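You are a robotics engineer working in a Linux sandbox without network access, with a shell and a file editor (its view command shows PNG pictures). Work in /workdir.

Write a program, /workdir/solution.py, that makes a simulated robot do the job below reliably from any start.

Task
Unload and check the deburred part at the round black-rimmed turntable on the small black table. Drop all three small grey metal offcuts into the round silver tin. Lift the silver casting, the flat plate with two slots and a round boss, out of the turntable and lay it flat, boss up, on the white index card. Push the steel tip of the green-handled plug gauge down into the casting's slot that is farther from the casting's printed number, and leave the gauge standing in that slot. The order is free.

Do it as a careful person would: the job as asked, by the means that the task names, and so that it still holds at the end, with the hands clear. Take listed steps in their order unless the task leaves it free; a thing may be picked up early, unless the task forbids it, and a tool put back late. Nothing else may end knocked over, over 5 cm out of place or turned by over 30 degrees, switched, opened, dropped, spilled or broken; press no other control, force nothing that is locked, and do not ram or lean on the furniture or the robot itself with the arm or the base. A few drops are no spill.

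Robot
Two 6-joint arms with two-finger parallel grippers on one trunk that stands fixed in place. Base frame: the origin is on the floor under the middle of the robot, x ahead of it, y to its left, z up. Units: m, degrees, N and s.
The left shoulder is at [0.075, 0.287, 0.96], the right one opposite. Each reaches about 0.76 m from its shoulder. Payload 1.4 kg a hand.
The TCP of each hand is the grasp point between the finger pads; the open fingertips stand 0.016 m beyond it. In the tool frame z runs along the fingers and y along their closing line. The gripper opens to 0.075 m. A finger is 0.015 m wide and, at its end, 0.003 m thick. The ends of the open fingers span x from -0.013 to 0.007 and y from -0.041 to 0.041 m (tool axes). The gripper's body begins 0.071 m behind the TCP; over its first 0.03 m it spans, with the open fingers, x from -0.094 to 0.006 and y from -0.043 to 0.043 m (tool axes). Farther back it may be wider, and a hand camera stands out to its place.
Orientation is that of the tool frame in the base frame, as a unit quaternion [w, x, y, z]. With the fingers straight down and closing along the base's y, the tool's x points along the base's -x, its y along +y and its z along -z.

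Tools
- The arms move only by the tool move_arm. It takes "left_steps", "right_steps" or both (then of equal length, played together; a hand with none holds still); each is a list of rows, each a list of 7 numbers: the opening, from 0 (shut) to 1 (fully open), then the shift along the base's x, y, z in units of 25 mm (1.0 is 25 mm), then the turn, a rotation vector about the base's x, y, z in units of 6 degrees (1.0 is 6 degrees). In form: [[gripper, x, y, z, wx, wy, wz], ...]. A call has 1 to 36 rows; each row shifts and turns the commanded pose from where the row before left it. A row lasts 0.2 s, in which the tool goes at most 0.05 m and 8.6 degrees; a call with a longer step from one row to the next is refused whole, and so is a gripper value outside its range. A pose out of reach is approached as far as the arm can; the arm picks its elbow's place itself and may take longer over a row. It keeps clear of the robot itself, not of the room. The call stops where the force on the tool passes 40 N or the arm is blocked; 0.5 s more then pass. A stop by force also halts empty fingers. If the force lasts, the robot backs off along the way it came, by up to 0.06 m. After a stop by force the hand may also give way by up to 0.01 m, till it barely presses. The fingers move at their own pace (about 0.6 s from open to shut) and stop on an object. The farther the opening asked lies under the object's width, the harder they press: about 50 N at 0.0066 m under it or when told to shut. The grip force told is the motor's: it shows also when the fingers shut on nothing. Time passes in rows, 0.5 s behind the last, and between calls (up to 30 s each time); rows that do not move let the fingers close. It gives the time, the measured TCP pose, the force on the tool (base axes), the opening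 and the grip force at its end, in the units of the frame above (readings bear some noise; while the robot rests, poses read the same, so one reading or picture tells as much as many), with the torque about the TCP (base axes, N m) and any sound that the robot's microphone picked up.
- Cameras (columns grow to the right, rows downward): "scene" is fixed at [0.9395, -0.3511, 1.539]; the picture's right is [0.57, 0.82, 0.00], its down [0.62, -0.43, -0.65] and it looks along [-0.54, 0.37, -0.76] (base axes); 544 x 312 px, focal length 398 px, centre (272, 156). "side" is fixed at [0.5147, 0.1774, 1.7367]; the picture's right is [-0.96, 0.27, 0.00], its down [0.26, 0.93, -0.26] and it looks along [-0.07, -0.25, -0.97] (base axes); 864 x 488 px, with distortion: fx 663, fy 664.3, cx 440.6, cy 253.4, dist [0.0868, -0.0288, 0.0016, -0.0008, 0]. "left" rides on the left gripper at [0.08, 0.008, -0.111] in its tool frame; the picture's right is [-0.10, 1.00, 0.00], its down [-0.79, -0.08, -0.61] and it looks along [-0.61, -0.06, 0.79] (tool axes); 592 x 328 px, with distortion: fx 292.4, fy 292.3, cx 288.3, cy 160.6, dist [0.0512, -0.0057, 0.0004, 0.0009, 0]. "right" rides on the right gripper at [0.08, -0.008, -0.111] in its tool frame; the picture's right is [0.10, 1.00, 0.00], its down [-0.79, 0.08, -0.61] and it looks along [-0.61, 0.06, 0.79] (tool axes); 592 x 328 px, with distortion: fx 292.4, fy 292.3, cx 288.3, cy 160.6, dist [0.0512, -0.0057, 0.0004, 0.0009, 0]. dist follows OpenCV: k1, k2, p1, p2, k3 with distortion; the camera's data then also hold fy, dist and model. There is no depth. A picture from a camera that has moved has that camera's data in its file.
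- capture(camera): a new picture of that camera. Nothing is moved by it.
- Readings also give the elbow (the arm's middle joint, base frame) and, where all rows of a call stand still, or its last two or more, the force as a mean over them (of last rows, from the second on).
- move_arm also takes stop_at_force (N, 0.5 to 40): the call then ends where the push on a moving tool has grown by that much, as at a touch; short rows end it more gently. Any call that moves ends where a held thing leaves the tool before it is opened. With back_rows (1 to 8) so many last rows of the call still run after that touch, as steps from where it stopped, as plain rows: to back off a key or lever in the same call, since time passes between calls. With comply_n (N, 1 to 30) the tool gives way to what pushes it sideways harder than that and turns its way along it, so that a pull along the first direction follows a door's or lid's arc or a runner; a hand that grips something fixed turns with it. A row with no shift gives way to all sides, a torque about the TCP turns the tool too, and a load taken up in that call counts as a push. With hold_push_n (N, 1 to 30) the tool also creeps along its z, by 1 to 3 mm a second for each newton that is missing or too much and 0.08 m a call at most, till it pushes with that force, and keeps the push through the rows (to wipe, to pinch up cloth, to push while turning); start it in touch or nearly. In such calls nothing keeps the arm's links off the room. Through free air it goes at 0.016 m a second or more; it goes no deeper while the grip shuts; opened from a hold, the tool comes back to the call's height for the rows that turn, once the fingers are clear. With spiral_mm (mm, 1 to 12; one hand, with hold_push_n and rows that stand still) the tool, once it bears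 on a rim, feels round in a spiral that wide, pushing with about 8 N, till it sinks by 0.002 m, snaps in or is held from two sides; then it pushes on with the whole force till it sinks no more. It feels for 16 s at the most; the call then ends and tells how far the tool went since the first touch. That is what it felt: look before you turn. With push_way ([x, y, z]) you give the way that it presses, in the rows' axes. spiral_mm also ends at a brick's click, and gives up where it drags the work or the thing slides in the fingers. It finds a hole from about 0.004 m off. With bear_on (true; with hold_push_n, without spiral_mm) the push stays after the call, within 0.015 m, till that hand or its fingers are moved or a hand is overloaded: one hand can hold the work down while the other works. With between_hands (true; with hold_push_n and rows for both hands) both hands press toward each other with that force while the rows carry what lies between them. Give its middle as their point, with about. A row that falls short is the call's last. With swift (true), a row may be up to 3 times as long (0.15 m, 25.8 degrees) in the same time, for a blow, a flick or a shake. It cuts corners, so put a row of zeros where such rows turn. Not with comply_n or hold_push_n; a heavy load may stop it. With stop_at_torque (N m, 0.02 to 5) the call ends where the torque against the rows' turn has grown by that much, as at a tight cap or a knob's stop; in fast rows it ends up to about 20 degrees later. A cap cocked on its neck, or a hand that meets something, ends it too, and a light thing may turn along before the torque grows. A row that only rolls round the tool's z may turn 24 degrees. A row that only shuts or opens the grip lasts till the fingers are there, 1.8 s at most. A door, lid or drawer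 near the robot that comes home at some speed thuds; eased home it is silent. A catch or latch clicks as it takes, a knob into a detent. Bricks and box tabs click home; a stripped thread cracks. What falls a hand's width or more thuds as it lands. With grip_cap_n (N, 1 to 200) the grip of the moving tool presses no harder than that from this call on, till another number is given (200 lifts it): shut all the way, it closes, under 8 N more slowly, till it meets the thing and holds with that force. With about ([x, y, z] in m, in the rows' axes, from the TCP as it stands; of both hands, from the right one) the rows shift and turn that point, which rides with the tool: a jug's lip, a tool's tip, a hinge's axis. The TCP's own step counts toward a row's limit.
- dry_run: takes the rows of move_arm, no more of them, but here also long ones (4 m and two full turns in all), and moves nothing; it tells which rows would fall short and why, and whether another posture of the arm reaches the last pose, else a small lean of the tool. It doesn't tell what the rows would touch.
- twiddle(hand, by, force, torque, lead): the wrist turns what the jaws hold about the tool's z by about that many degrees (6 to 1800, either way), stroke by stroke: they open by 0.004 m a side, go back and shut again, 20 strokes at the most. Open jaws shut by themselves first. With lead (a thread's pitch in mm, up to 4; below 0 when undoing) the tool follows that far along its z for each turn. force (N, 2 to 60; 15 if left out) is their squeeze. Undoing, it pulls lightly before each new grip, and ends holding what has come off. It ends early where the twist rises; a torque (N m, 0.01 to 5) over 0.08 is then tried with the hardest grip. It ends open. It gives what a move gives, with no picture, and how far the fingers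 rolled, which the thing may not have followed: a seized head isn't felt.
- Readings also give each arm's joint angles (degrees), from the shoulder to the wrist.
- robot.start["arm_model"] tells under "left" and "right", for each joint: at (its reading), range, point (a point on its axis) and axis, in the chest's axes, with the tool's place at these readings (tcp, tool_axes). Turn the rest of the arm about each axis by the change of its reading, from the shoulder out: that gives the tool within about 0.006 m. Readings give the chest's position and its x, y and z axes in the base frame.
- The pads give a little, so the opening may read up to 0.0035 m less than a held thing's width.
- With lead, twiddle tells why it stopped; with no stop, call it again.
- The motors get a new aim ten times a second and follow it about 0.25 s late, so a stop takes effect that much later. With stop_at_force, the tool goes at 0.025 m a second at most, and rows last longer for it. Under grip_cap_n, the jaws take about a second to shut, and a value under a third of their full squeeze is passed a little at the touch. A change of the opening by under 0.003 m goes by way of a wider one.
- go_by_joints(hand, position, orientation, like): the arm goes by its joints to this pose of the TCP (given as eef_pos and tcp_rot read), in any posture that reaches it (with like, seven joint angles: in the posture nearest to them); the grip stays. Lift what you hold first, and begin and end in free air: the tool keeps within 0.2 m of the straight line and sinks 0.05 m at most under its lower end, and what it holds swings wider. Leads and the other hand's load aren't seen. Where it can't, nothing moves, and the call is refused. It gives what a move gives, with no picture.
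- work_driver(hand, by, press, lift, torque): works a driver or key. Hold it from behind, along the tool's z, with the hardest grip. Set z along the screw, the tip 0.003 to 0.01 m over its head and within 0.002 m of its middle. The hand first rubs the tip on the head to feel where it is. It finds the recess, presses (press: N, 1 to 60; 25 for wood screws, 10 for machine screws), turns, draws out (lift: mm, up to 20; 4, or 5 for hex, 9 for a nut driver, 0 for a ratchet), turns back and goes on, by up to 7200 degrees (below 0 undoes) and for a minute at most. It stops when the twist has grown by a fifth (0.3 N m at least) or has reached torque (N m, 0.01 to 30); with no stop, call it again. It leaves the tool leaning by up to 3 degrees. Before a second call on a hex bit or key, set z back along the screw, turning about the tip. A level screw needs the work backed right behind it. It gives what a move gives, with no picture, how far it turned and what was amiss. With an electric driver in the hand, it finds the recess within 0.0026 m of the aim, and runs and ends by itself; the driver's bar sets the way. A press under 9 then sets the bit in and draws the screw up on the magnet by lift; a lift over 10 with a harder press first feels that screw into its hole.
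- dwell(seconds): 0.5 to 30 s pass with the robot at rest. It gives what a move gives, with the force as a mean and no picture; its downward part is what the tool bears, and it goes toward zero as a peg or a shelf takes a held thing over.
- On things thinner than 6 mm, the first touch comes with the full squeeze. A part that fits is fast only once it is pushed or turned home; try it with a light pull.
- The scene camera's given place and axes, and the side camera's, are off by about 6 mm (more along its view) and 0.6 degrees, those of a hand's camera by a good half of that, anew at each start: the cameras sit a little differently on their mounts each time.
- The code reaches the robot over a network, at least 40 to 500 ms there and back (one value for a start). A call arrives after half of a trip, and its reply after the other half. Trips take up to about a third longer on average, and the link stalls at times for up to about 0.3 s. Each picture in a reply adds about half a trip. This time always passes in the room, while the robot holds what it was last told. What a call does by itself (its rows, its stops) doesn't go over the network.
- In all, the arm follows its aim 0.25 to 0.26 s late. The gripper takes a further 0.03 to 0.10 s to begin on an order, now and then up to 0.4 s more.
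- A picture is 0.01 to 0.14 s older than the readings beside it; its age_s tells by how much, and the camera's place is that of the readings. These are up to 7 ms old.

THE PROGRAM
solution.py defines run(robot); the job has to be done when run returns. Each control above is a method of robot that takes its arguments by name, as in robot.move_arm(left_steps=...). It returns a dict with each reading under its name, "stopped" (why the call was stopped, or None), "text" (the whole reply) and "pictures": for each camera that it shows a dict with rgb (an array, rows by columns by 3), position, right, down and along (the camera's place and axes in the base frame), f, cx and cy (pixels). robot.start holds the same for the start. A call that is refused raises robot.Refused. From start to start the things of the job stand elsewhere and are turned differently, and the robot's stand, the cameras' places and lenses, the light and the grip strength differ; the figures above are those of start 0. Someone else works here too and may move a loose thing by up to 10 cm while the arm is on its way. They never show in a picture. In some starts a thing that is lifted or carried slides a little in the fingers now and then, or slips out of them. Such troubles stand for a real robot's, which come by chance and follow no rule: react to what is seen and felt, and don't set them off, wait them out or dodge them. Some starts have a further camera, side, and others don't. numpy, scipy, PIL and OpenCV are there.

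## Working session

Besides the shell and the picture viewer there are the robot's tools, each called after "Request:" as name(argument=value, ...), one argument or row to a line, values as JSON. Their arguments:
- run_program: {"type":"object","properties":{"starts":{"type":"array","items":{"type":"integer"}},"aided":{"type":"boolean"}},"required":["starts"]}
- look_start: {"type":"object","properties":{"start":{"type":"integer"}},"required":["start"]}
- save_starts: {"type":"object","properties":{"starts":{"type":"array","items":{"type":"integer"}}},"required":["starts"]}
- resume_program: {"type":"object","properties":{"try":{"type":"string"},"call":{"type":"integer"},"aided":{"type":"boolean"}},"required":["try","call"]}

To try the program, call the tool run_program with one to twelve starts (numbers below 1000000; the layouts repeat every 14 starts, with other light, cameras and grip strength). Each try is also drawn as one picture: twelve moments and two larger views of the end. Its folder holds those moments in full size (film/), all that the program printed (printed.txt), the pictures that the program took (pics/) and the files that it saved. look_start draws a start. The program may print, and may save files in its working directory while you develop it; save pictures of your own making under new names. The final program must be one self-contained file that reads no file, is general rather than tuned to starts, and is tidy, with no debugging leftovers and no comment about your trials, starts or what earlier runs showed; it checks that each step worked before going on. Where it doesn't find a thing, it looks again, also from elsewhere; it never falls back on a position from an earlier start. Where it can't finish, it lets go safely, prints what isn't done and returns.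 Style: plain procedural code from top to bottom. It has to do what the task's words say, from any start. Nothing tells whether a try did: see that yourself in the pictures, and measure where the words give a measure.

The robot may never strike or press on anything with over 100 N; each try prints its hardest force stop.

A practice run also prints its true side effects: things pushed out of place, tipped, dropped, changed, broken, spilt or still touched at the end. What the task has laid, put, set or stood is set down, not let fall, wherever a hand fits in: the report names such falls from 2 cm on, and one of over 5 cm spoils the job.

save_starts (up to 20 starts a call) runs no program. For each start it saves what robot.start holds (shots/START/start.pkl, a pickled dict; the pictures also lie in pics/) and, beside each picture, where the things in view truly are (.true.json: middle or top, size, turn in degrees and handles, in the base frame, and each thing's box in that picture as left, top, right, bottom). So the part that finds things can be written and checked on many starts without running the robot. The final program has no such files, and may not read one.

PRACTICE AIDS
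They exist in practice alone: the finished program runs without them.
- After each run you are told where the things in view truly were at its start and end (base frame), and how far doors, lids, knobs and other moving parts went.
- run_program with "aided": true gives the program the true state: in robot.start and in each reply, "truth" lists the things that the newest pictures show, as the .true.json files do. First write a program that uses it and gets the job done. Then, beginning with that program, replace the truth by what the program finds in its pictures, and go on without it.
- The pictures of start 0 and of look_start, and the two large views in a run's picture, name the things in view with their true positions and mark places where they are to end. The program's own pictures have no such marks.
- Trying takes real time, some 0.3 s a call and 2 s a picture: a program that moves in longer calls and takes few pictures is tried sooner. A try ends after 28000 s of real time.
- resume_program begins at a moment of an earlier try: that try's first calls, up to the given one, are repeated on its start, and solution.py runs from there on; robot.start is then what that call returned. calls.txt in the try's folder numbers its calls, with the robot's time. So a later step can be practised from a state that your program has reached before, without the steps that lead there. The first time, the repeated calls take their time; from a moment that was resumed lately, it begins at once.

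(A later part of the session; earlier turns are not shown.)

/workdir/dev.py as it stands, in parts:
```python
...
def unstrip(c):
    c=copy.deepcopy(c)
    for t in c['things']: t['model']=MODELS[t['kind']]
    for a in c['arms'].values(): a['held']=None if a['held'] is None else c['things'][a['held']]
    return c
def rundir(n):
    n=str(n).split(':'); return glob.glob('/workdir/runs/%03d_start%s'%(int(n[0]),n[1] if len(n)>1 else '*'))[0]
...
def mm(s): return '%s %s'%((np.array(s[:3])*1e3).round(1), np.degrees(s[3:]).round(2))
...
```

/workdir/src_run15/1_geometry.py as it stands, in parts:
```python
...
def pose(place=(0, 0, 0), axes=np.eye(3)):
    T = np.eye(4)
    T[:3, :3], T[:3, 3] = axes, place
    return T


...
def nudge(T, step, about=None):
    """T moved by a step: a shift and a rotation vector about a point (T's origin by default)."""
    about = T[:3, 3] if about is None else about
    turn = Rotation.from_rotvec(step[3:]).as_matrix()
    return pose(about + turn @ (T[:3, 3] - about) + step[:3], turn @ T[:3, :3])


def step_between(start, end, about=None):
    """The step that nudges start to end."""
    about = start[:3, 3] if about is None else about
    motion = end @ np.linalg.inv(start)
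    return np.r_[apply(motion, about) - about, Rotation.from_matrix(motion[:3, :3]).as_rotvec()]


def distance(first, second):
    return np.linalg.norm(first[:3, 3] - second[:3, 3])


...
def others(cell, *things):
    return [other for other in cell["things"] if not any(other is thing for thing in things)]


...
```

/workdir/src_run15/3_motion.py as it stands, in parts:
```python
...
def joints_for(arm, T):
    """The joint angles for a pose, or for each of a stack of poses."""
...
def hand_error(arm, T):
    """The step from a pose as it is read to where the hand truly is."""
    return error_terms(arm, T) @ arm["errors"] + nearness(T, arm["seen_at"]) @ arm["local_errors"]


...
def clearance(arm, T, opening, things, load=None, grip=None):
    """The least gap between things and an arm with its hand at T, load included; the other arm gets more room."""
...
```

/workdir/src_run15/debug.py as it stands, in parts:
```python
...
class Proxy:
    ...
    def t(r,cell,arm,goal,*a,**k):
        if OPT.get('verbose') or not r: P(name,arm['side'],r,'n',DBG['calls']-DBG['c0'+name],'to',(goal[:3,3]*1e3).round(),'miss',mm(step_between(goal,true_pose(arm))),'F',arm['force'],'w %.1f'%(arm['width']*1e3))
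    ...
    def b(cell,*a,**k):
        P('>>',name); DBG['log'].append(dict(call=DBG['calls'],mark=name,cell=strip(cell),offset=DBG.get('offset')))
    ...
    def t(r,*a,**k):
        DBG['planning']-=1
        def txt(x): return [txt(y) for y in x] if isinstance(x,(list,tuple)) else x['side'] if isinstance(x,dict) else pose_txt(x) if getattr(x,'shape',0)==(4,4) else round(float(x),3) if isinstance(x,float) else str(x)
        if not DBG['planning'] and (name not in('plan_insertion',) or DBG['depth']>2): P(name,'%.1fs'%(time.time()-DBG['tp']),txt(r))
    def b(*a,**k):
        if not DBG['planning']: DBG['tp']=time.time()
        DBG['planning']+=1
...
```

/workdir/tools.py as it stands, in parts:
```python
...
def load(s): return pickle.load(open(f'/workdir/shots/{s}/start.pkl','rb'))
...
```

```bash
cd /workdir && cat > lg.sh <<'EOF'
#!/bin/bash
# lg.sh RUN START lo hi [exclude-regex]
awk -v lo=$3 -v hi=$4 '{n=substr($1,2)+0; if(n>=lo&&n<=hi)print}' runs/$(printf %03d $1)_start$2/dbg.txt | grep -vE "${5:-zzzz}" | sed 's/  */ /g; s/\[ /[/g; s/ \]/]/g; s/move_straight/ms/; s/the commanded pose is now the measured one//' | cut -c1-${W:-175}
EOF
chmod +x lg.sh; ./lg.sh 15 0 66 160 "  \. |ink"
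```

```text
[66] confirm casting 0.88/216 err[-0.8 -0.9 -0.2] yaw -135/-135.0 tilt 3.6/3
[67] ms left True n 1 to [605. 4. 848.] miss [-0.6 0.2 0.5] [-0.1 -0.1 -0.] F [-5.2 1.5 1.9] w 59.9
[68] view left e [1.4 6.1 -15.4] [2.6 2.4 -0.7] d [0.2 -0.3 -0.4] [-0.1 -0.2 -0.1] tab 0.44/117 cas 0.86/387 tin 0.76/80 car 0.93/30 gau 0.56/30
[68] confirm casting 0.87/386 err[-0.4 -1.6 -0.4] yaw -135/-135.0 tilt 3.8/3
[72] ms left True n 4 to [614. -5. 827.] miss [0.7 -0.6 -1.] [0.3 0.4 0.] F [2.5 -0.8 0.7] w 59.9
[72] approach -> True
[73] take casting True w 39.8 err[-1.4 -1.6 -0.4] yaw -135/-135.0 tilt 3.8/4 F [0.3 1.1 2.1]
[75] !! stopped in row 10 (left hand): the arm was blocked; 
[76] ms left False n 3 to [613. -5. 858.] miss [-11.7 6.4 -26.5] [1.6 4.9 0.5] F [-0.2 0.3 -1.6] w 39.9
[77] view left e [1. 6.6 -16.6] [2.6 2.6 -0.8] d [2.1 -1.2 1.3] [-0.3 -0.3 0.] tab 0.40/99 cas 0.47/455 tin 0.81/113 car 0.94/52 gau 0.58/31
[79] measure_load True sup ['0.75/461', '0.69/112', '0.77/120'] err[-0.7 -1.3 -0.3] yaw -135/-135.0 tilt 2.3/2 grip [0.4 -0.7 -0.2] [0.3 -2.2 -1.4] w 39.9
[79] >> set_down_casting
[79] plan_casting_place 0.2s [0.535, ['[541. -207. 775.] az -31 lean 57 side 1']]
[81] !! stopped in row 15 (left hand): the arm was blocked; 
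[82] travel left False n 3 to [541. -207. 850.] miss [-21.8 16.4 -60.4] [5.2 7. -1.2] F [0.9 -1. -4.] w 39.7
[83] travel right True n 1 to [270. -420. 980.] miss [-8.7 3.9 -4.8] [0.5 0.9 -0.7] F [2.9 0.3 1.3] w 74.6
[84] travel left True n 1 to [541. -207. 850.] miss [0.9 -0.1 -1.] [-0.2 -0.3 0.2] F [5.5 -6.8 -5.1] w 39.7
[85] view left e [4.1 10.5 -19.5] [4. 1.9 -0.6] d [0. 0. 0.] [0. 0. 0.] NOT REGISTERED tab 0.04/140 cas 0.12/461
[87] measure_load True sup ['0.83/434', '0.68/115', '0.70/132'] err[-1.1 -2.3 2.9] yaw -121/-122.0 tilt 1.2/1 grip [5.2 -0.3 3.1] [1.1 -0.7 0.2] w 39.7
[87] plan_casting_place 0.4s [0.766, ['[537. -206. 781.] az -35 lean 56 side 1']]
[88] !! stopped in row 10 (left hand): the arm was blocked; 
[89] ms left False n 2 to [537. -206. 796.] miss [-5.8 4.5 -15.2] [1.3 1.5 0.1] F [2.1 -2.5 -0.7] w 39.7
[90] view left e [2.7 13.9 -18.7] [3.8 2. -0.9] d [-0.5 1.9 0.1] [-0.1 0.1 -0.2] tab 0.62/209 cas 0.39/434 gau 0.67/99
[92] measure_load True sup ['0.90/426', '0.80/107', '0.85/120'] err[-0.7 -0.6 -1.5] yaw -126/-126.0 tilt 0.6/0 grip [-2.3 -0.9 4.1] [0.5 -2.6 0.3] w 39.7
[94] ms left True n 2 to [536. -204. 786.] miss [-1.5 0.7 -0.8] [0. -0.2 -0.1] F [4.6 -5.4 -7.9] w 39.7
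[95] ms left True n 1 to [536. -204. 779.] miss [2.7 -1.7 5.2] [-0.5 -0.6 0.2] F [7.4 -9.7 -5.9] w 39.7
[95] lower -> True
[98] ms left True n 1 to [518. -193. 822.] miss [-3. 5. -11.] [1.3 1.2 -0.] F [6.2 -6.4 -1.2] w 60.4
[99] view left e [3.6 15.4 -18.] [4. 1.6 -0.7] d [0.6 1.5 -2.2] [0.3 -0.1 0.2] tab 0.67/335 cas 0.29/330 tin -0.08/17 gau 0.64/97
[101] confirm casting 0.89/589 err[-1.5 -0.9 0.6] yaw -125/-125.0 tilt 0.4/0
[101] leave -> None
[101] >> stand_gauge
[102] view left e [3.9 15.2 -18.1] [4.1 1.6 -0.7] d [0.2 -0.2 -0.1] [0.1 -0. -0.] tab 0.68/329 cas 0.90/344 tin -0.09/15 gau 0.67/97
[104] plan_watch 0.2s ['[535. -93. 840.] az -74 lean 40 side 0']
[105] travel left True n 1 to [535. -93. 840.] miss [1.9 2.5 -3.] [0.7 -0.6 0.3] F [-4.5 3.6 0.3] w 60.4
[107] view left e [-1.4 9.8 -11.8] [2.9 2. -1.1] d [-2.9 -1.6 0.7] [0.2 -0.2 -0.2] tab 0.60/273 cas 0.86/271 tin 0.47/138 car 0.66/16 gau 0.72/20
[109] number side 1.0
[109] plan_gauge_grasp 0.1s [7.402, ['right', '[-39. 0. 70.] az 0 lean 35 side 0']]
[109] plan_gauge_turn 12.3s ['right', '[-41. 0. 20.] az 0 lean 78 side 0', '[591. -250. 747.] az 60 lean -90 side 0']
[109] >> turn_gauge
[110] travel left True n 1 to [270. 162. 980.] miss [-5.2 5.3 -1.9] [0.2 0.8 -0.1] F [3.5 -4.3 1.3] w 75.0
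[111] travel right True n 1 to [512. -285. 798.] miss [5.1 -0.7 -3.] [0.2 -0.4 0.4] F [-7.3 -0.5 1.4] w 74.6
[113] view right e [-6.3 0. -3.1] [-0.3 2.1 -0.8] d [0.2 -0.3 0.7] [0.1 -0.1 -0.1] tab 0.75/239 cas 0.79/305 car 0.44/10 gau 0.61/105
[115] confirm gauge 0.65/105 err[-0.8 0.3 0.1] yaw -6/-85.0 tilt 90.0/90
[116] ms right True n 1 to [514. -285. 778.] miss [2.1 -0.3 2.1] [-0.3 -0.5 0.9] F [-0.8 -0.1 2.1] w 35.9
[117] view right e [-6.4 -0.1 -2.8] [-0.3 2.2 -0.9] d [-0.1 -0.1 0.1] [0.1 0. -0.1] tab 0.80/268 cas 0.79/284 car 0.44/11 gau 0.65/110
[117] confirm gauge 0.64/110 err[-0.7 0.4 0.] yaw -12/-85.0 tilt 90.0/90
[121] ms right True n 4 to [516. -284. 758.] miss [-0.9 -0.2 0.8] [-0.2 0.5 -0.] F [-2.8 -0.3 1.1] w 35.9
[121] approach -> True
[122] take gauge True w 14.8 err[-1.7 0.4 0.] yaw -12/-85.0 tilt 90.0/90 F [-2.5 -0.6 0.6]
[123] !! stopped in row 6 (right hand): the held thing left the tool; 
[124] ms right False n 2 to [516. -285. 779.] miss [2.1 0.9 3.6] [0.2 -0.5 0.2] F [-0.7 -0.2 -0.1] w 0.1
[124] >> survey
[124] plan_watch 0.1s ['[564. -294. 857.] az 33 lean 16 side 0']
[125] !! stopped in row 1 (right hand): the held thing left the tool; 
[126] travel right False n 2 to [564. -294. 857.] miss [-45.9 10.5 -75.1] [-1.4 3.7 -28.1] F [-0.5 0.1 -0.4] w 0.1
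[126] plan_watch 10.5s ['[503. -179. 866.] az 46 lean 0 side 0']
[127] travel right True n 1 to [503. -179. 866.] miss [-0.9 -0.7 1.7] [-0.2 -0. -0.2] F [-8.3 -2.5 -1.1] w 0.1
[129] view right e [-4.8 -2.5 -2.2] [-1.1 2.1 -0.7] d [-0.5 -0.4 -0.1] [-0. 0.1 0.1] tab 0.68/389 cas 0.84/295 tin 0.23/96 car 0.82/28
[129] plan_watch 0.1s ['[625. -145. 841.] az 49 lean 32 side 0']
[130] travel right True n 1 to [625. -145. 841.] miss [2.6 0.6 2.4] [0.2 -0.4 -0.2] F [2.4 0.4 1.7] w 75.2
[131] view right e [-6.1 0.3 -10.2] [-0.1 1.8 -0.4] d [-1.6 2.6 -3.] [0.6 -0.7 0.3] tab 0.63/452 cas 0.75/75 tin 0.48/100
[132] travel right True n 1 to [270. -420. 980.] miss [-2.5 -0.2 -4.7] [0.6 0.5 -0.] F [1.7 0.3 -0.7] w 75.2
[132] plan_watch 0.2s ['[460. 0. 857.] az -5 lean 16 side 0']
[133] travel left True n 1 to [460. 0. 857.] miss [4.1 -1.5 -0.6] [-0. 0.1 -0.6] F [-6.3 5.7 -0.4] w 75.0
[134] view left e [-1.2 12.8 -4.9] [3. 2.6 -0.8] d [-0.5 -0.3 0.9] [0.2 0.1 0.2] tab 0.74/439 cas 0.91/201 tin 0.39/182 gau 0.26/34
[134] plan_watch 5.8s ['[602. 74. 841.] az 10 lean 32 side 0']
[135] travel left True n 1 to [602. 74. 841.] miss [0.7 -1.7 2.2] [-0.2 -0.3 -0.2] F [1.4 -1.7 0.3] w 75.0
[136] view left e [-4.5 8. -9.1] [2.4 3.3 -1.1] d [-2.3 -1.1 0.3] [-0.1 0.1 -0.2] tab 0.58/246
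[138] confirm casting 0.88/882 err[-1.1 -0.8 0.7] yaw -126/-125.0 tilt 0.4/0
[138] confirm tin 0.76/470 err[1.1 -0.7 -0.9] yaw 1/-135.0 tilt 0.1/0
[138] confirm card 0.79/68 err[-0.5 0.2 -0.9] yaw 95/-85.0 tilt 0.0/0
[138] confirm gauge 0.56/100 err[-1.5 1.8 -0.] yaw -19/-83.0 tilt 90.0/90
[138] survey
[138] plan_gauge_grasp 0.1s [6.63, ['right', '[-39. 0. 70.] az 0 lean 35 side 0']]
[138] >> insert_gauge
[138] plan_watch 0.4s ['[557. -39. 847.] az -86 lean 48 side 0']
[139] travel left True n 1 to [557. -39. 847.] miss [0. -0.6 -1.5] [0.2 -0.8 0.1] F [-6.3 2.1 -0.2] w 75.0
[140] travel right True n 1 to [453. -291. 796.] miss [-2.6 0. -2.2] [-0.1 0.4 0.3] F [-0.7 -1. 2.8] w 75.2
[142] view right e [-3. 1.2 -7.9] [-0.1 2.3 -1.] d [0.3 0.5 -0.4] [-0.4 0.3 -0.4] tab 0.68/426 cas 0.77/205 tin 0.78/73 car 0.42/10 gau 0.57/59
[144] confirm gauge 0.62/59 err[-0.4 1.4 -0.1] yaw -21/-83.0 tilt 90.0/90
[145] ms right True n 1 to [464. -289. 776.] miss [1.1 -1.4 2.3] [-0.4 -0.1 -0.] F [-1.9 -0.5 1.9] w 35.9
[146] view right e [-3.5 1.5 -7.7] [0. 2.3 -1.2] d [-0.6 0.4 0.2] [0.1 0. -0.2] tab 0.69/382 cas 0.79/179 tin 0.61/25 car 0.50/11 gau 0.60/57
[146] confirm gauge 0.65/57 err[-0.8 0.9 -0.1] yaw -36/-83.0 tilt 90.0/90
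[147] ms right True n 1 to [474. -288. 756.] miss [0.5 0.7 -0.5] [0.1 -0.4 -0.3] F [-2.8 -0.7 3.5] w 35.9
[147] approach -> True
[148] take gauge True w 14.8 err[-0.8 0.9 -0.1] yaw -36/-83.0 tilt 90.0/90 F [-2. -0.7 3.6]
[150] ms right True n 2 to [475. -287. 785.] miss [-2.2 0.2 -1.6] [0.1 0.2 0.1] F [3. -0.9 -5.3] w 14.8
[151] view right e [-3.7 1.2 -8.4] [-0.1 2.4 -1.2] d [-0.2 -0.1 -0.5] [-0.1 0.1 -0.] tab 0.70/358 cas 0.66/197 tin 0.42/23 car 0.53/12 gau 0.35/17
[153] measure_load True sup ['0.41/25', '0.41/19', '0.49/29'] err[-0.5 1.9 1.] yaw 176/-83.0 tilt 90.6/90 grip [-0.7 1.2 -0.7] [-0.2 -0.9 -0.4] w 14.8
[153] plan_insertion 0.0s [3.997, ['[555. -123. 822.] az -240 lean -36 side -1']]
[154] !! right hand out of reach, approached as far as the arm can: row 19 (row 19: the arm would meet the other arm; short by 0.009 m and 5.0 degrees)
[154] travel right False n 1 to [555. -123. 857.] miss [18.8 -72.6 -60.] [32.3 -22.3 -34.6] F [-9.1 -4.5 1.1] w 14.7
[155] travel left True n 1 to [270. 162. 980.] miss [-5.5 2.6 -4.8] [0.2 0.9 0.] F [0.4 -2.2 -1.] w 75.0
[157] travel right True n 2 to [555. -123. 857.] miss [-2.1 1.3 -3.2] [-0.6 1.1 -0.9] F [-1.8 -0.9 -0.9] w 14.7
[158] view right e [1.1 -14.1 -0.4] [-2.4 2.5 0.3] d [2.6 -9.8 2.5] [-1.2 0.7 0.7] tab 0.65/309 cas 0.23/262 tin 0.19/14 car -0.02/40 gau 0.01/25
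[160] tip False [10. 5.1 34.5] tilt 2.5 casting err[19.9 -25.8 0.7] yaw -126/-104.0 tilt 0.4/0
[160] line_up_gauge -> False
```

View /workdir/runs/015_start0/film.png

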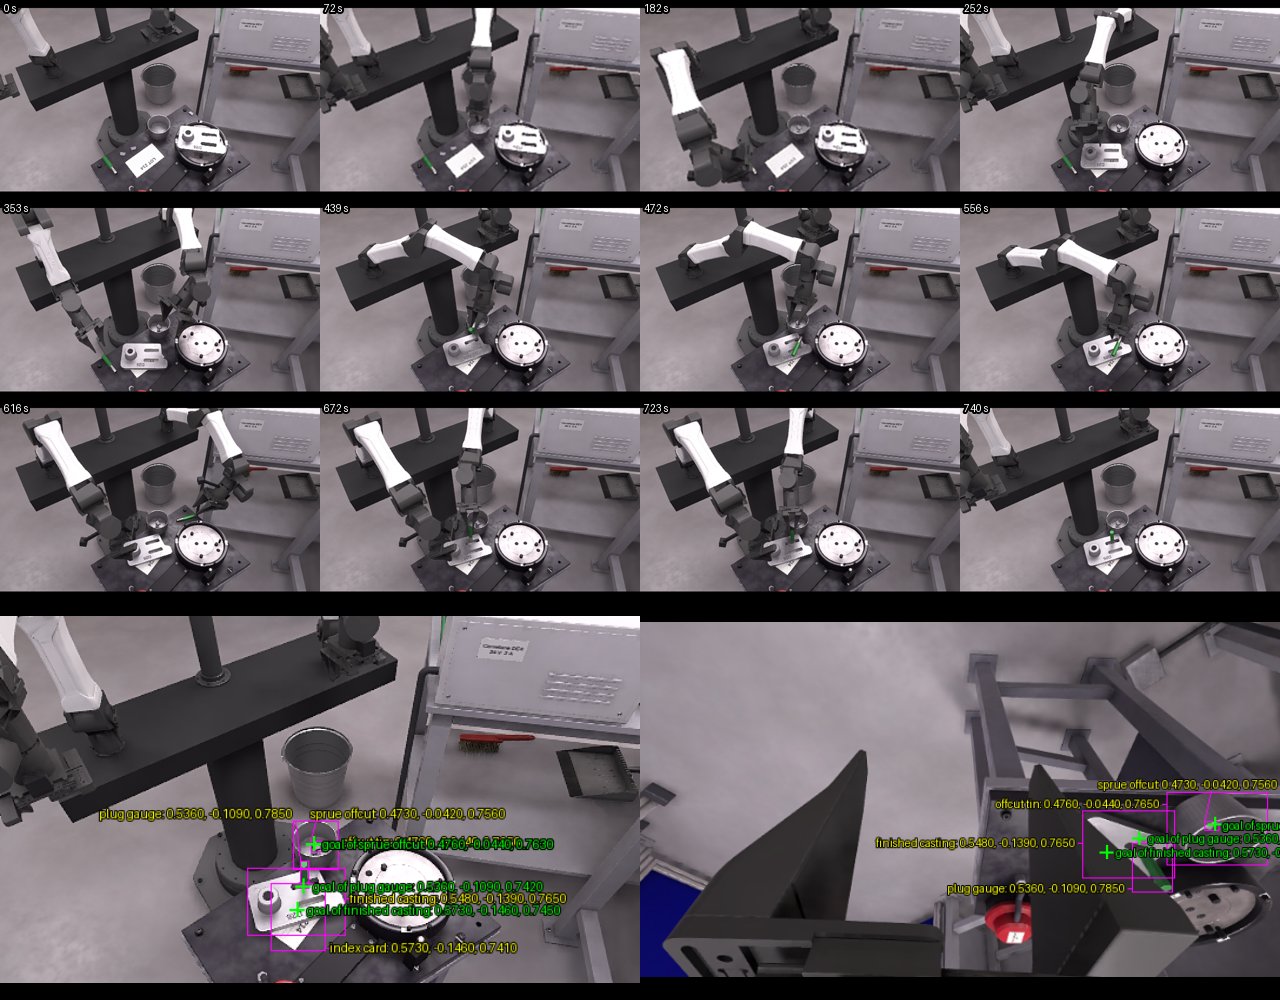

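```bash
cd /workdir && cat t15.py | head -30; cat > t19.py <<'EOF'
from dev import *
# t19.py RUN:START side call [call..]: gaps along the commanded rows
R=pickle.load(open(rundir(sys.argv[1])+'/log.pkl','rb')); side=sys.argv[2]
M={c:(k,r) for c,k,r in R['moves']}
def rp(r):
    w,x,y,z=r[side+'_tcp_rot']; return pose(r[side+'_eef_pos'],Rotation.from_quat([x,y,z,w]).as_matrix())
for call in map(int,sys.argv[3:]):
    cell=unstrip([l for l in R['log'] if l['call']<call][-1]['cell']); arm=cell['arms'][side]
    T=rp(M[max(c for c in M if c<call)][1]); print('call',call,'dt',M[call][1]['clock']-M[max(c for c in M if c<call)][1]['clock'])
    for i,row in enumerate(M[call][0][side+'_steps']):
        T=nudge(T,np.r_[np.array(row[1:4])*.025,np.radians(row[4:])*6]); H=nudge(T,hand_error(arm,T))
        g={t['kind'][:3]:round(1e3*clearance(arm,H,arm['width'],[t],arm['held'],arm['grip'])) for t in others(cell,arm['held'])}
        if i%2==0: print(i+1,(T[:3,3]*1e3).round(),joints_for(arm,T).round(),{k:v for k,v in g.items() if v<50})
    print('end miss',mm(step_between(T,rp(M[call][1]))))
EOF
python3 t19.py 15:0 right 154 156 157; grep -n "" runs/015_start0/calls.txt | sed -n '154,158p' | cut -c1-200
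```

```text
from dev import *
run,side,lo,hi=sys.argv[1],sys.argv[2],int(sys.argv[3]),int(sys.argv[4])
R=pickle.load(open(rundir(run)+'/log.pkl','rb'))
for c,k,r in R['moves']:
    rows=np.array(k.get(side+'_steps',[]))
    if lo<=c<=hi and len(rows):
        print(c,len(rows),'pos',np.array(r[side+'_eef_pos'])*1e3,'sum',rows[:,1:4].sum(0)*25,rows[:,4:].sum(0)*6,r['stopped'])
        if r['stopped']: print((rows[:,1:]*[25,25,25,6,6,6]).round(1)[-8:])
call 154 dt 8.0
1 [ 475. -287.  781.] [ -0.  30. 129. -34.  -7.  -5.] {'tab': 16, 'cas': 18}
3 [ 495. -280.  769.] [  3.  33. 120. -24.  -3. -11.] {'tab': -2, 'cas': 10}
5 [ 513. -271.  761.] [  6.  37. 111. -14.   1. -18.] {'tab': -12, 'cas': 3}
7 [ 528. -261.  756.] [  9.  40. 103.  -4.   4. -25.] {'tab': -12, 'cas': -5}
9 [ 540. -250.  755.] [ 11.  43.  94.   6.   8. -31.] {'tab': -12, 'cas': -6, 'tin': 46}
11 [ 549. -237.  757.] [ 14.  46.  86.  15.  11. -37.] {'tab': -12, 'cas': -10, 'tin': 37}
13 [ 557. -224.  762.] [ 17.  49.  78.  24.  14. -43.] {'tab': -12, 'cas': -10, 'tin': 28}
15 [ 562. -211.  770.] [ 19.  52.  71.  33.  17. -49.] {'tab': -12, 'cas': -9, 'tin': 17}
17 [ 565. -197.  779.] [ 22.  55.  63.  42.  21. -54.] {'tab': -12, 'cas': -10, 'tin': 10}
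19 [ 566. -183.  790.] [ 24.  58.  56.  51.  24. -60.] {'tab': -12, 'cas': -7, 'tin': 12}
21 [ 566. -168.  802.] [ 27.  61.  49.  59.  27. -65.] {'tab': -12, 'cas': -7, 'tin': 16}
23 [ 564. -154.  816.] [ 29.  63.  42.  67.  30. -71.] {'tab': -7, 'cas': -7, 'tin': 21}
25 [ 561. -139.  830.] [ 32.  66.  35.  76.  32. -76.] {'tab': 7, 'cas': -6, 'tin': 27}
27 [ 556. -125.  844.] [ 34.  68.  28.  83.  35. -82.] {'tab': 22, 'cas': 4, 'tin': 37}
29 [ 554. -120.  849.] [ 35.  69.  26.  86.  36. -84.] {'tab': 27, 'cas': 10, 'tin': 41}
31 [ 554. -119.  851.] [ 35.  69.  25.  87.  36. -84.] {'tab': 29, 'cas': 11, 'tin': 41}
end miss [ 24.6 -73.9 -48.3] [ 34.53 -22.31 -33.74]
call 156 dt 4.5
1 [ 577. -193.  802.] [ 22.  54.  60.  45.  21. -57.] {'tab': -12, 'cas': -7, 'tin': 31}
3 [ 574. -182.  818.] [ 24.  55.  54.  53.  23. -61.] {'tab': 0, 'cas': -7, 'tin': 34}
5 [ 570. -168.  833.] [ 26.  57.  48.  62.  26. -67.] {'tab': 12, 'cas': -6, 'tin': 40}
7 [ 566. -154.  844.] [ 29.  60.  41.  70.  29. -72.] {'tab': 21, 'cas': 4, 'tin': 42}
9 [ 562. -139.  855.] [ 31.  63.  34.  78.  31. -77.] {'tab': 32, 'cas': 14, 'tin': 48}
11 [ 558. -126.  859.] [ 34.  67.  27.  85.  34. -82.] {'tab': 36, 'cas': 18, 'tin': 46}
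13 [ 556. -121.  857.] [ 34.  69.  25.  87.  35. -84.] {'tab': 34, 'cas': 17, 'tin': 42}
15 [ 556. -119.  856.] [ 35.  69.  25.  87.  36. -85.] {'tab': 33, 'cas': 16, 'tin': 41}
end miss [ -7.6   1.8 -10.8] [-0.74  2.   -0.46]
call 157 dt 1.6999999999999886
1 [ 550. -119.  847.] [ 35.  71.  22.  90.  35. -84.] {'tab': 25, 'cas': 8, 'tin': 39}
3 [ 554. -121.  856.] [ 35.  71.  20.  91.  35. -82.] {'tab': 34, 'cas': 16, 'tin': 42}
5 [ 556. -121.  860.] [ 34.  71.  19.  91.  36. -82.] {'tab': 38, 'cas': 20, 'tin': 43}
end miss [-1.6  3.2 -3.6] [-0.4   1.11  1.07]
154:154 370.9 s move_arm
155:155 375.6 s move_arm
156:156 380.1 s move_arm
157:157 381.8 s move_arm
158:158 382.0 s capture
```

```bash
cd /workdir && cat > t20.py <<'EOF'
from dev import *
# loaded calls: lag of the reading behind the robot's own command
for run in sys.argv[1:]:
    R=pickle.load(open(rundir(run)+'/log.pkl','rb')); print(run); cmd={}; prev=None
    arm=dict(left=dict(base=np.array([.06,.3,.96])),right=dict(base=np.array([.06,-.3,.96])))
    def rp(r,side):
        w,x,y,z=r[side+'_tcp_rot']; return pose(r[side+'_eef_pos'],Rotation.from_quat([x,y,z,w]).as_matrix())
    d=load(int(run.split(':')[1])%20) if int(run.split(':')[1])<20 else None
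    for c,k,r in R['moves']:
        for side in ('left','right'):
            if side not in cmd: cmd[side]=rp(d,side) if d else None
            rows=k.get(side+'_steps')
            if not rows: continue
            if cmd[side] is None: cmd[side]=rp(r,side); continue
            T0=T=cmd[side]; 
            for row in rows: T=nudge(T,np.r_[np.array(row[1:4])*.025,np.radians(row[4:])*6])
            a=step_between(rp(prev or r,side),T0); b=step_between(rp(r,side),T); n=np.linalg.norm
            if n(b[:3])>.045 or r['stopped']: print(' ',c,side[0],'rows',len(rows),'dt %.1f'%(r['clock']-prev['clock']),'lag %.0f/%.1f -> %.0f/%.1f'%(n(a[:3])*1e3,np.degrees(n(a[3:])),n(b[:3])*1e3,np.degrees(n(b[3:]))),(b[:3]*1e3).round(),'moved %.0f'%(1e3*distance(rp(prev,side),rp(r,side))),'last row %.0f'%(25*n(rows[-1][1:4])),'F',np.array(r[side+'_wrist_force']),(r['stopped'] or '')[11:58])
            cmd[side]=rp(r,side) if r['stopped'] else T
        prev=r
EOF
python3 t20.py 15:0 15:1 15:2 15:3 15:5 15:8 15:9 15:13 | cut -c1-175
```

```text
15:0
  74 l rows 12 dt 3.2 lag 7/0.5 -> 60/9.8 [ 22. -11.  55.] moved 4 last row 6 F [-2.3 -0.5 -5.1] 
  75 l rows 10 dt 3.2 lag 60/9.8 -> 113/18.5 [ 37. -17. 105.] moved 14 last row 16 F [ 0.7  0.2 -0.7] row 10 (left hand): the arm was blocked; the co
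  81 l rows 15 dt 4.4 lag 16/2.5 -> 100/14.2 [ 20. -20.  95.] moved 219 last row 7 F [ 0.6  0.2 -3.6] row 15 (left hand): the arm was blocked; the co
  88 l rows 10 dt 7.1 lag 25/2.7 -> 31/3.8 [ 7. -5. 30.] moved 70 last row 19 F [ 0.9 -2.5 -0.9] row 10 (left hand): the arm was blocked; the co
  94 l rows 5 dt 1.9 lag 42/5.5 -> 60/8.2 [ 18. -14.  56.] moved 4 last row 5 F [ 4.6 -5.4 -7.9] 
  95 l rows 5 dt 1.7 lag 60/8.2 -> 56/7.7 [ 15. -13.  52.] moved 5 last row 8 F [ 7.4 -9.7 -5.9] 
  123 r rows 6 dt 2.5 lag 3/0.5 -> 3/0.6 [-2. -2. -0.] moved 24 last row 2 F [ 0.7 -0.1 -0.2] row 6 (right hand): the held thing left the too
  125 r rows 9 dt 1.2 lag 0/0.0 -> 88/28.4 [ 45. -13.  75.] moved 0 last row 1 F [-1.2 -1.2 -0.4] row 1 (right hand): the held thing left the too
  154 r rows 31 dt 8.0 lag 10/1.8 -> 95/52.7 [-19.  74.  57.] moved 140 last row 1 F [-9.1 -4.5  1.1] 
  156 r rows 15 dt 4.5 lag 95/52.7 -> 100/51.7 [-12.  72.  67.] moved 91 last row 1 F [-4.5 -3.7 -0.3] 
  157 r rows 5 dt 1.7 lag 100/51.7 -> 100/50.3 [-10.  69.  71.] moved 13 last row 1 F [-1.8 -0.9 -0.9] 
  161 r rows 1 dt 3.8 lag 100/50.3 -> 100/50.3 [-10.  69.  71.] moved 0 last row 0 F [-1.3 -1.1  0.5] 
  167 r rows 6 dt 2.1 lag 100/50.4 -> 108/49.9 [-12.  75.  77.] moved 48 last row 1 F [ 9.2  9.4 -2.3] 
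  168 r rows 4 dt 1.5 lag 108/49.9 -> 106/50.1 [-12.  73.  77.] moved 13 last row 1 F [ 4.1  3.  -2.3] 
  172 r rows 11 dt 5.9 lag 106/50.1 -> 105/50.0 [-9. 71. 77.] moved 7 last row 0 F [-4.  -3.  -1.7] 
  173 r rows 2 dt 1.1 lag 105/50.0 -> 104/50.3 [-10.  70.  77.] moved 2 last row 1 F [ 4.8  6.2 -1.2] 
  174 r rows 2 dt 1.1 lag 104/50.3 -> 105/50.4 [-10.  70.  78.] moved 2 last row 1 F [ 3.1  3.4 -1.4] 
  175 r rows 1 dt 0.9 lag 105/50.4 -> 105/50.3 [-9. 70. 78.] moved 1 last row 1 F [11.  10.2 -1.2] 
  179 r rows 2 dt 3.7 lag 105/50.3 -> 103/50.2 [-9. 70. 75.] moved 1 last row 2 F [6.7 6.3 0. ] 
  180 r rows 2 dt 1.1 lag 103/50.2 -> 103/50.4 [-10.  71.  75.] moved 3 last row 2 F [ 4.3  4.6 -0.8] 
  181 r rows 1 dt 0.9 lag 103/50.4 -> 103/50.3 [-10.  71.  75.] moved 0 last row 0 F [ 3.6  3.9 -0.4] 
  182 r rows 1 dt 1.0 lag 103/50.3 -> 105/50.3 [-9. 72. 76.] moved 2 last row 0 F [-2.  -0.1 -1.2] 
  183 r rows 2 dt 1.1 lag 105/50.3 -> 108/50.4 [-10.  74.  78.] moved 4 last row 2 F [ 2.5  1.9 -0.9] 
  184 r rows 2 dt 1.1 lag 108/50.4 -> 107/50.3 [-10.  72.  78.] moved 2 last row 1 F [ 2.7  1.8 -2.1] 
  185 r rows 2 dt 1.1 lag 107/50.3 -> 106/50.7 [-10.  71.  78.] moved 1 last row 1 F [ 5.3  5.  -0.2] 
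  189 r rows 10 dt 5.8 lag 106/50.7 -> 95/51.0 [-12.  69.  64.] moved 11 last row 1 F [-5.2 -4.7  0.5] 
  193 r rows 2 dt 4.1 lag 95/51.0 -> 104/50.2 [-10.  71.  75.] moved 1 last row 14 F [ 9.3  8.8 -0.9] 
  197 r rows 7 dt 4.7 lag 104/50.2 -> 88/51.4 [-13.  69.  53.] moved 3 last row 2 F [-1.6 -0.3  3.5] 
  201 r rows 3 dt 4.3 lag 88/51.4 -> 94/51.2 [-11.  71.  61.] moved 0 last row 2 F [-5.2 -3.2  1. ] 
  208 r rows 3 dt 7.3 lag 94/51.2 -> 94/51.2 [-11.  69.  62.] moved 3 last row 2 F [2.8 2.6 1.4] 
  215 r rows 3 dt 6.5 lag 94/51.2 -> 94/51.1 [-10.  70.  62.] moved 1 last row 2 F [-11.1  -8.7  -0.6] 
  219 r rows 1 dt 4.5 lag 94/51.1 -> 93/51.1 [-10.  69.  61.] moved 1 last row 0 F [ 0.1 -0.8 -0.3] 
  220 r rows 6 dt 1.9 lag 93/51.1 -> 98/50.9 [-13.  73.  64.] moved 44 last row 2 F [ 0.  -1.5 -0.2] 
  224 r rows 22 dt 8.1 lag 98/50.9 -> 103/49.6 [-10.  71.  74.] moved 198 last row 1 F [7.  0.4 0.2] 
  225 r rows 1 dt 1.3 lag 103/49.6 -> 104/49.8 [-10.  71.  75.] moved 1 last row 0 F [ 7.3  0.9 -0.7] 
  227 r rows 8 dt 11.7 lag 104/49.8 -> 99/50.9 [-12.  74.  64.] moved 116 last row 1 F [-7.9 -3.  -1.2] 
  229 r rows 9 dt 4.7 lag 99/50.9 -> 96/51.2 [-14.  74.  60.] moved 119 last row 1 F [3.5 0.5 1.2] 
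  231 r rows 18 dt 6.1 lag 96/51.2 -> 102/50.6 [-15.  73.  69.] moved 474 last row 1 F [3.9 0.  1.1] 
  239 r rows 18 dt 4.7 lag 101/50.7 -> 97/50.3 [-12.  73.  63.] moved 469 last row 1 F [-5.2 -3.6 -0.3] 
  240 r rows 1 dt 1.2 lag 97/50.3 -> 99/50.5 [-13.  73.  65.] moved 2 last row 0 F [2.7 1.4 1.1] 
  244 r rows 4 dt 4.1 lag 99/50.5 -> 96/50.2 [-12.  70.  64.] moved 23 last row 2 F [2.7 2.5 1.1] 
  246 r rows 5 dt 3.7 lag 96/50.2 -> 89/50.3 [-9. 67. 58.] moved 25 last row 1 F [6.3 3.7 2.2] 
  247 r rows 3 dt 1.3 lag 89/50.3 -> 94/49.9 [-8. 68. 64.] moved 14 last row 2 F [-2.7 -1.3  1. ] 
  248 r rows 3 dt 1.3 lag 94/49.9 -> 93/50.9 [-13.  68.  61.] moved 9 last row 1 F [-7.7 -3.8  1.1] 
  249 r rows 2 dt 1.1 lag 93/50.9 -> 91/51.3 [-16.  67.  59.] moved 1 last row 1 F [-7.7 -4.3  2.3] 
  250 r rows 2 dt 1.1 lag 91/51.3 -> 93/50.9 [-14.  69.  61.] moved 2 last row 1 F [-2.5 -0.9 -0.1] 
  251 r rows 2 dt 1.1 lag 93/50.9 -> 95/50.5 [-12.  71.  62.] moved 2 last row 1 F [3.4 3.4 1.1] 
  252 r rows 2 dt 1.1 lag 95/50.5 -> 97/50.8 [-12.  71.  65.] moved 2 last row 1 F [5.7 3.1 2.7] 
  253 r rows 1 dt 1.1 lag 97/50.8 -> 96/50.8 [-12.  71.  64.] moved 2 last row 0 F [-7.3 -4.2 -0.3] 
  254 r rows 6 dt 1.9 lag 96/50.8 -> 96/50.8 [-12.  70.  65.] moved 18 last row 2 F [5.4 2.6 0.3] 
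  258 r rows 31 dt 12.1 lag 96/50.8 -> 97/51.0 [-13.  74.  61.] moved 197 last row 1 F [-3.7 -4.1  1.5] 
  259 r rows 3 dt 1.3 lag 97/51.0 -> 102/50.8 [-10.  76.  67.] moved 3 last row 1 F [-6.8 -4.8  0.1] 
  260 r rows 2 dt 1.1 lag 102/50.8 -> 101/50.7 [-11.  75.  67.] moved 4 last row 1 F [-9.5 -7.9 -0.1] 
  264 r rows 3 dt 3.7 lag 101/50.7 -> 97/50.3 [-13.  74.  61.] moved 7 last row 1 F [1.5 1.7 1.2] 
  265 r rows 2 dt 1.1 lag 97/50.3 -> 97/50.4 [-12.  72.  63.] moved 4 last row 1 F [-1.7 -1.4  0.8] 
  266 r rows 2 dt 1.1 lag 97/50.4 -> 100/50.4 [-12.  74.  66.] moved 3 last row 2 F [ 3.7  2.1 -1. ] 
  267 r rows 4 dt 1.6 lag 100/50.4 -> 94/50.8 [-12.  71.  60.] moved 7 last row 1 F [-0.4 -0.2  1. ] 
  268 r rows 1 dt 1.1 lag 94/50.8 -> 93/50.8 [-12.  70.  60.] moved 1 last row 0 F [0.  0.9 1.8] 
  269 r rows 6 dt 1.9 lag 93/50.8 -> 105/50.7 [-11.  70.  76.] moved 43 last row 1 F [ 6.2  4.5 -1.5] 
  273 r rows 13 dt 11.0 lag 105/50.7 -> 94/50.5 [-12.  69.  62.] moved 298 last row 2 F [-1.7  0.3  2.8] 
  274 r rows 1 dt 1.5 lag 94/50.5 -> 94/50.5 [-12.  70.  62.] moved 0 last row 0 F [0.7 0.3 1.2] 
  371 r rows 15 dt 4.0 lag 99/50.8 -> 101/50.0 [-12.  70.  71.] moved 376 last row 2 F [-0.8 -0.3 -1.7] 
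15:1
  76 l rows 10 dt 2.9 lag 4/0.5 -> 55/9.4 [24. -8. 49.] moved 2 last row 6 F [-4.9  1.7 -4. ] 
  77 l rows 10 dt 3.1 lag 55/9.4 -> 85/13.6 [30. -9. 79.] moved 21 last row 6 F [ 4.  -0.2 -7.3] 
  78 l rows 6 dt 2.1 lag 85/13.6 -> 81/13.1 [28. -9. 75.] moved 14 last row 13 F [ 3.9 -1.3 -7. ] 
  82 l rows 15 dt 8.4 lag 81/13.1 -> 71/10.3 [ 20. -10.  68.] moved 217 last row 10 F [-7.4  6.6 -6.3] 
  87 l rows 10 dt 8.9 lag 71/10.3 -> 73/10.0 [ 23. -12.  68.] moved 61 last row 16 F [ 3.7 -3.1 -7.3] 
  92 l rows 5 dt 8.1 lag 73/10.0 -> 70/9.5 [ 23. -11.  65.] moved 4 last row 6 F [ 12.3 -11.3  -9.9] 
  93 l rows 5 dt 2.0 lag 70/9.5 -> 74/10.2 [ 25. -13.  69.] moved 9 last row 14 F [-3.8  3.6 -5.6] 
  94 l rows 4 dt 1.8 lag 74/10.2 -> 69/9.6 [ 23. -11.  64.] moved 9 last row 6 F [ 4.8 -4.2 -6.8] 
  95 l rows 4 dt 1.8 lag 69/9.6 -> 68/9.6 [ 24. -12.  62.] moved 8 last row 18 F [ 4.5 -4.  -6. ] 
  96 l rows 5 dt 2.0 lag 68/9.6 -> 67/9.2 [ 22. -10.  62.] moved 5 last row 6 F [ 8.4 -7.9 -7.8] 
  97 l rows 6 dt 2.3 lag 67/9.2 -> 60/8.7 [ 22. -11.  55.] moved 6 last row 15 F [ 5.6 -6.  -6.7] 
15:2
  80 l rows 10 dt 2.9 lag 5/0.4 -> 48/8.1 [ 22. -10.  42.] moved 3 last row 6 F [-0.1  0.4 -4.9] 
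  81 l rows 10 dt 2.8 lag 48/8.1 -> 74/11.7 [ 29. -11.  67.] moved 26 last row 10 F [ 0.  -0.1 -6.6] 
  82 l rows 5 dt 1.8 lag 74/11.7 -> 69/11.2 [ 27. -11.  63.] moved 10 last row 12 F [ 3.3 -1.7 -6.5] 
  86 l rows 15 dt 7.8 lag 69/11.2 -> 63/8.8 [ 17. -12.  59.] moved 219 last row 10 F [ 10.5 -11.2  -6.2] 
  91 l rows 10 dt 7.4 lag 63/8.8 -> 70/9.8 [ 23. -17.  64.] moved 63 last row 19 F [ 2.7 -2.4 -8.2] 
  92 l rows 5 dt 1.8 lag 70/9.8 -> 65/8.9 [ 20. -13.  60.] moved 18 last row 7 F [-1.5  0.7 -5.6] 
  93 l rows 5 dt 1.8 lag 65/8.9 -> 65/8.9 [ 20. -15.  59.] moved 10 last row 15 F [  8.5 -10.2  -7.9] 
  98 l rows 6 dt 6.8 lag 65/8.9 -> 60/8.5 [ 19. -15.  55.] moved 7 last row 15 F [-3.7  4.1 -7.1] 
  99 l rows 4 dt 1.6 lag 60/8.5 -> 58/8.3 [ 19. -15.  53.] moved 0 last row 16 F [ 4.5 -5.8 -5.8] 
  100 l rows 4 dt 1.5 lag 58/8.3 -> 56/8.1 [ 18. -14.  51.] moved 1 last row 19 F [-7.7  9.4 -4. ] 
  101 l rows 4 dt 1.7 lag 56/8.1 -> 62/8.5 [ 18. -17.  57.] moved 1 last row 5 F [-7.1  7.5 -5.1] 
  102 l rows 4 dt 1.6 lag 62/8.5 -> 60/8.2 [ 18. -16.  55.] moved 1 last row 6 F [-6.1  7.1 -5.7] 
  103 l rows 4 dt 1.7 lag 60/8.2 -> 57/7.8 [ 16. -16.  52.] moved 1 last row 6 F [ 3.1 -5.8 -6.6] 
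  104 l rows 4 dt 1.6 lag 57/7.8 -> 57/7.6 [ 16. -17.  52.] moved 2 last row 8 F [-8.7  8.7 -4.7] 
  105 l rows 6 dt 1.9 lag 57/7.6 -> 51/7.1 [ 14. -16.  46.] moved 3 last row 11 F [ 2.1 -2.7 -5.5] 
  127 r rows 10 dt 2.7 lag 41/7.7 -> 57/10.3 [32. 10. 47.] moved 30 last row 7 F [ 1.1 -0.4 -8. ] 
  128 r rows 5 dt 1.8 lag 57/10.3 -> 55/10.1 [31.  8. 45.] moved 5 last row 7 F [-1.6 -2.2 -6.3] 
  132 r rows 14 dt 7.6 lag 55/10.1 -> 56/9.5 [29. 10. 47.] moved 48 last row 9 F [-6.9 -1.  -8.4] 
  137 r rows 10 dt 8.4 lag 56/9.5 -> 54/8.9 [29. 11. 43.] moved 58 last row 10 F [ 1.6  2.  -8.9] 
  142 r rows 6 dt 7.2 lag 54/8.9 -> 55/9.2 [31. 11. 44.] moved 11 last row 7 F [-0.2  0.1 -7.9] 
  143 r rows 5 dt 1.8 lag 55/9.2 -> 51/8.6 [30. 10. 41.] moved 4 last row 10 F [ 0.   1.2 -4.1] 
15:3
  102 l rows 10 dt 3.0 lag 42/7.5 -> 65/10.7 [31. -9. 56.] moved 27 last row 12 F [-6.8  2.3 -7.5] 
  103 l rows 5 dt 1.8 lag 65/10.7 -> 61/10.5 [30. -7. 53.] moved 8 last row 12 F [ 3.7 -1.3 -6. ] 
  107 l rows 15 dt 7.5 lag 61/10.5 -> 58/8.7 [ 21. -13.  53.] moved 216 last row 8 F [-8.2  8.5 -8.1] 
  112 l rows 10 dt 7.9 lag 58/8.7 -> 58/8.4 [ 25. -15.  50.] moved 57 last row 15 F [ 3.5 -3.2 -7.7] 
  117 l rows 5 dt 7.0 lag 58/8.4 -> 60/8.9 [ 27. -14.  51.] moved 9 last row 12 F [-3.1  3.6 -8.3] 
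  118 l rows 4 dt 1.6 lag 60/8.9 -> 63/9.6 [ 28. -16.  55.] moved 1 last row 4 F [-4.5  4.  -5.7] 
  119 l rows 5 dt 1.8 lag 63/9.6 -> 59/9.2 [ 27. -17.  49.] moved 4 last row 13 F [-3.   1.7 -3.9] 
15:5
  78 l rows 11 dt 2.9 lag 6/0.4 -> 53/9.0 [24. -9. 46.] moved 3 last row 6 F [-2.   1.1 -5. ] 
  79 l rows 10 dt 2.8 lag 53/9.0 -> 73/11.6 [26. -9. 67.] moved 31 last row 15 F [ 2.1  0.1 -7.7] 
  83 l rows 14 dt 6.8 lag 73/11.6 -> 56/8.3 [15. -8. 54.] moved 199 last row 11 F [-5.3  6.7 -6.5] 
  88 l rows 10 dt 7.2 lag 56/8.3 -> 61/8.4 [ 20. -10.  57.] moved 65 last row 11 F [10.5 -9.8 -7.7] 
  89 l rows 5 dt 1.9 lag 61/8.4 -> 59/8.6 [19. -9. 55.] moved 8 last row 4 F [ 9.  -9.4 -7. ] 
  90 l rows 5 dt 2.2 lag 59/8.6 -> 70/10.1 [ 24. -11.  64.] moved 17 last row 3 F [-0.2 -0.4 -0.1] row 5 (left hand): the arm was blocked; the com
  100 l rows 5 dt 1.7 lag 43/6.7 -> 46/6.7 [ 13. -12.  42.] moved 1 last row 10 F [ 0.2 -0.5 -4.9] 
  101 l rows 4 dt 1.7 lag 46/6.7 -> 47/6.4 [ 13. -13.  43.] moved 1 last row 6 F [-9.5 10.2 -3.8] 
15:8
  73 l rows 10 dt 2.6 lag 4/0.5 -> 51/9.2 [24. -5. 45.] moved 3 last row 6 F [-1.8 -0.1 -4.2] 
  74 l rows 10 dt 2.6 lag 51/9.2 -> 74/12.6 [29. -8. 68.] moved 28 last row 11 F [-0.2  0.4 -5.7] 
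  75 l rows 5 dt 1.7 lag 74/12.6 -> 71/12.4 [28. -6. 65.] moved 7 last row 12 F [-3.9 -0.6 -6.6] 
  79 l rows 16 dt 7.1 lag 71/12.4 -> 61/8.5 [17. -5. 58.] moved 214 last row 10 F [-7.7  6.6 -6.2] 
  84 l rows 10 dt 6.5 lag 61/8.5 -> 66/9.0 [22. -8. 62.] moved 62 last row 13 F [-7.2  8.9 -5.7] 
  85 l rows 5 dt 1.6 lag 66/9.0 -> 62/8.4 [19. -6. 58.] moved 13 last row 6 F [ 9.  -7.4 -8.1] 
  86 l rows 5 dt 1.6 lag 62/8.4 -> 66/9.0 [22. -9. 62.] moved 12 last row 11 F [ 5.6 -4.4 -7.8] 
  87 l rows 5 dt 1.6 lag 66/9.0 -> 68/8.9 [22. -8. 64.] moved 2 last row 3 F [-2.9  3.2 -6.5] 
  88 l rows 5 dt 1.6 lag 68/8.9 -> 63/8.3 [20. -5. 60.] moved 8 last row 5 F [-3.9  3.5 -5.2] 
  89 l rows 4 dt 1.4 lag 63/8.3 -> 64/8.6 [21. -7. 60.] moved 6 last row 4 F [-0.1 -0.6 -7.3] 
  94 l rows 5 dt 5.4 lag 64/8.6 -> 58/8.1 [20. -7. 54.] moved 7 last row 11 F [-4.   3.9 -4.6] 
  95 l rows 4 dt 1.3 lag 58/8.1 -> 62/8.7 [21. -9. 58.] moved 4 last row 11 F [ 3.5 -4.1 -8.2] 
  96 l rows 4 dt 1.4 lag 62/8.7 -> 61/8.4 [20. -8. 57.] moved 5 last row 4 F [-4.1  5.2 -5.1] 
  97 l rows 4 dt 1.4 lag 61/8.4 -> 61/8.4 [20. -7. 57.] moved 1 last row 4 F [ 3.8 -3.5 -7.5] 
  98 l rows 6 dt 1.8 lag 61/8.4 -> 53/7.8 [19. -6. 49.] moved 3 last row 8 F [ 4.4 -4.4 -5.9] 
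15:9
  76 l rows 10 dt 2.7 lag 45/8.2 -> 69/11.6 [ 32. -12.  60.] moved 25 last row 4 F [-2.3  1.5 -7.5] 
  77 l rows 5 dt 1.6 lag 69/11.6 -> 67/11.5 [ 30. -11.  59.] moved 8 last row 11 F [ 1.5  0.1 -7.5] 
  81 l rows 15 dt 6.9 lag 67/11.5 -> 49/7.3 [16. -7. 46.] moved 201 last row 9 F [-11.1  15.2  -6.3] 
  86 l rows 11 dt 6.4 lag 49/7.3 -> 50/7.0 [20. -8. 45.] moved 66 last row 8 F [ 1.5 -2.3 -6.3] 
  91 l rows 5 dt 5.7 lag 50/7.0 -> 48/6.9 [20. -8. 43.] moved 7 last row 4 F [-2.6  3.8 -5.3] 
15:13
  77 l rows 12 dt 3.2 lag 9/0.9 -> 60/10.0 [20. -8. 56.] moved 3 last row 6 F [ 0.9  1.1 -4.5] 
  78 l rows 10 dt 2.9 lag 60/10.0 -> 88/13.9 [ 24. -10.  84.] moved 26 last row 9 F [ 3.2 -1.  -7. ] 
  79 l rows 5 dt 1.9 lag 88/13.9 -> 88/14.2 [23. -9. 85.] moved 5 last row 15 F [-1.   0.7 -9.5] 
  83 l rows 15 dt 7.1 lag 88/14.2 -> 73/13.4 [-22. -69.  -8.] moved 155 last row 15 F [ 3.9 -2.1 -2. ] row 9 (left hand): the held thing left the tool
  112 l rows 11 dt 3.0 lag 16/1.2 -> 49/8.7 [ 19. -13.  43.] moved 2 last row 6 F [-6.7  3.7 -2.6] 
  113 l rows 10 dt 2.9 lag 49/8.7 -> 79/12.4 [ 24. -14.  74.] moved 23 last row 10 F [-2.1  1.7 -6.8] 
  114 l rows 6 dt 2.1 lag 79/12.4 -> 74/12.0 [ 22. -14.  69.] moved 12 last row 13 F [ 7.1 -2.3 -6.4] 
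  118 l rows 12 dt 6.8 lag 74/12.0 -> 69/10.6 [ 14. -15.  66.] moved 147 last row 12 F [-6.6  7.  -6. ] 
  123 l rows 10 dt 7.9 lag 69/10.6 -> 65/9.8 [ 15. -15.  61.] moved 52 last row 7 F [ 7.4 -8.1 -9.2] 
  124 l rows 5 dt 1.9 lag 65/9.8 -> 69/10.3 [ 16. -17.  65.] moved 10 last row 17 F [-11.8  12.5  -3.7] 
  125 l rows 4 dt 1.7 lag 69/10.3 -> 75/10.9 [ 17. -18.  71.] moved 3 last row 3 F [ 0.9 -2.3 -7.3] 
  130 l rows 5 dt 7.2 lag 75/10.9 -> 70/10.5 [ 16. -18.  65.] moved 6 last row 7 F [-11.1  10.6  -1.5] 
  131 l rows 4 dt 1.8 lag 70/10.5 -> 69/10.4 [ 17. -18.  65.] moved 3 last row 13 F [-10.2  10.6  -3.5] 
  132 l rows 5 dt 1.9 lag 69/10.4 -> 65/9.9 [ 16. -16.  61.] moved 3 last row 8 F [ 2.9 -3.7 -7. ] 
  153 r rows 10 dt 2.8 lag 44/7.6 -> 68/11.1 [33. 11. 58.] moved 25 last row 7 F [-1.6 -0.4 -7.7] 
  154 r rows 6 dt 2.1 lag 68/11.1 -> 62/10.4 [31. 11. 53.] moved 13 last row 12 F [ 4.1  1.5 -6.2] 
  158 r rows 12 dt 7.5 lag 62/10.4 -> 62/10.2 [28.  9. 55.] moved 63 last row 8 F [ 4.1  0.9 -7.3] 
  163 r rows 11 dt 8.1 lag 62/10.2 -> 63/10.2 [31. 10. 54.] moved 62 last row 11 F [-1.8 -0.3 -6.1] 
  168 r rows 6 dt 7.7 lag 63/10.2 -> 62/9.9 [31. 11. 52.] moved 8 last row 11 F [-5.2 -1.5 -4.6] 
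  169 r rows 6 dt 2.0 lag 62/9.9 -> 60/9.6 [31. 11. 50.] moved 5 last row 7 F [-4.7 -1.  -6.3] 
```

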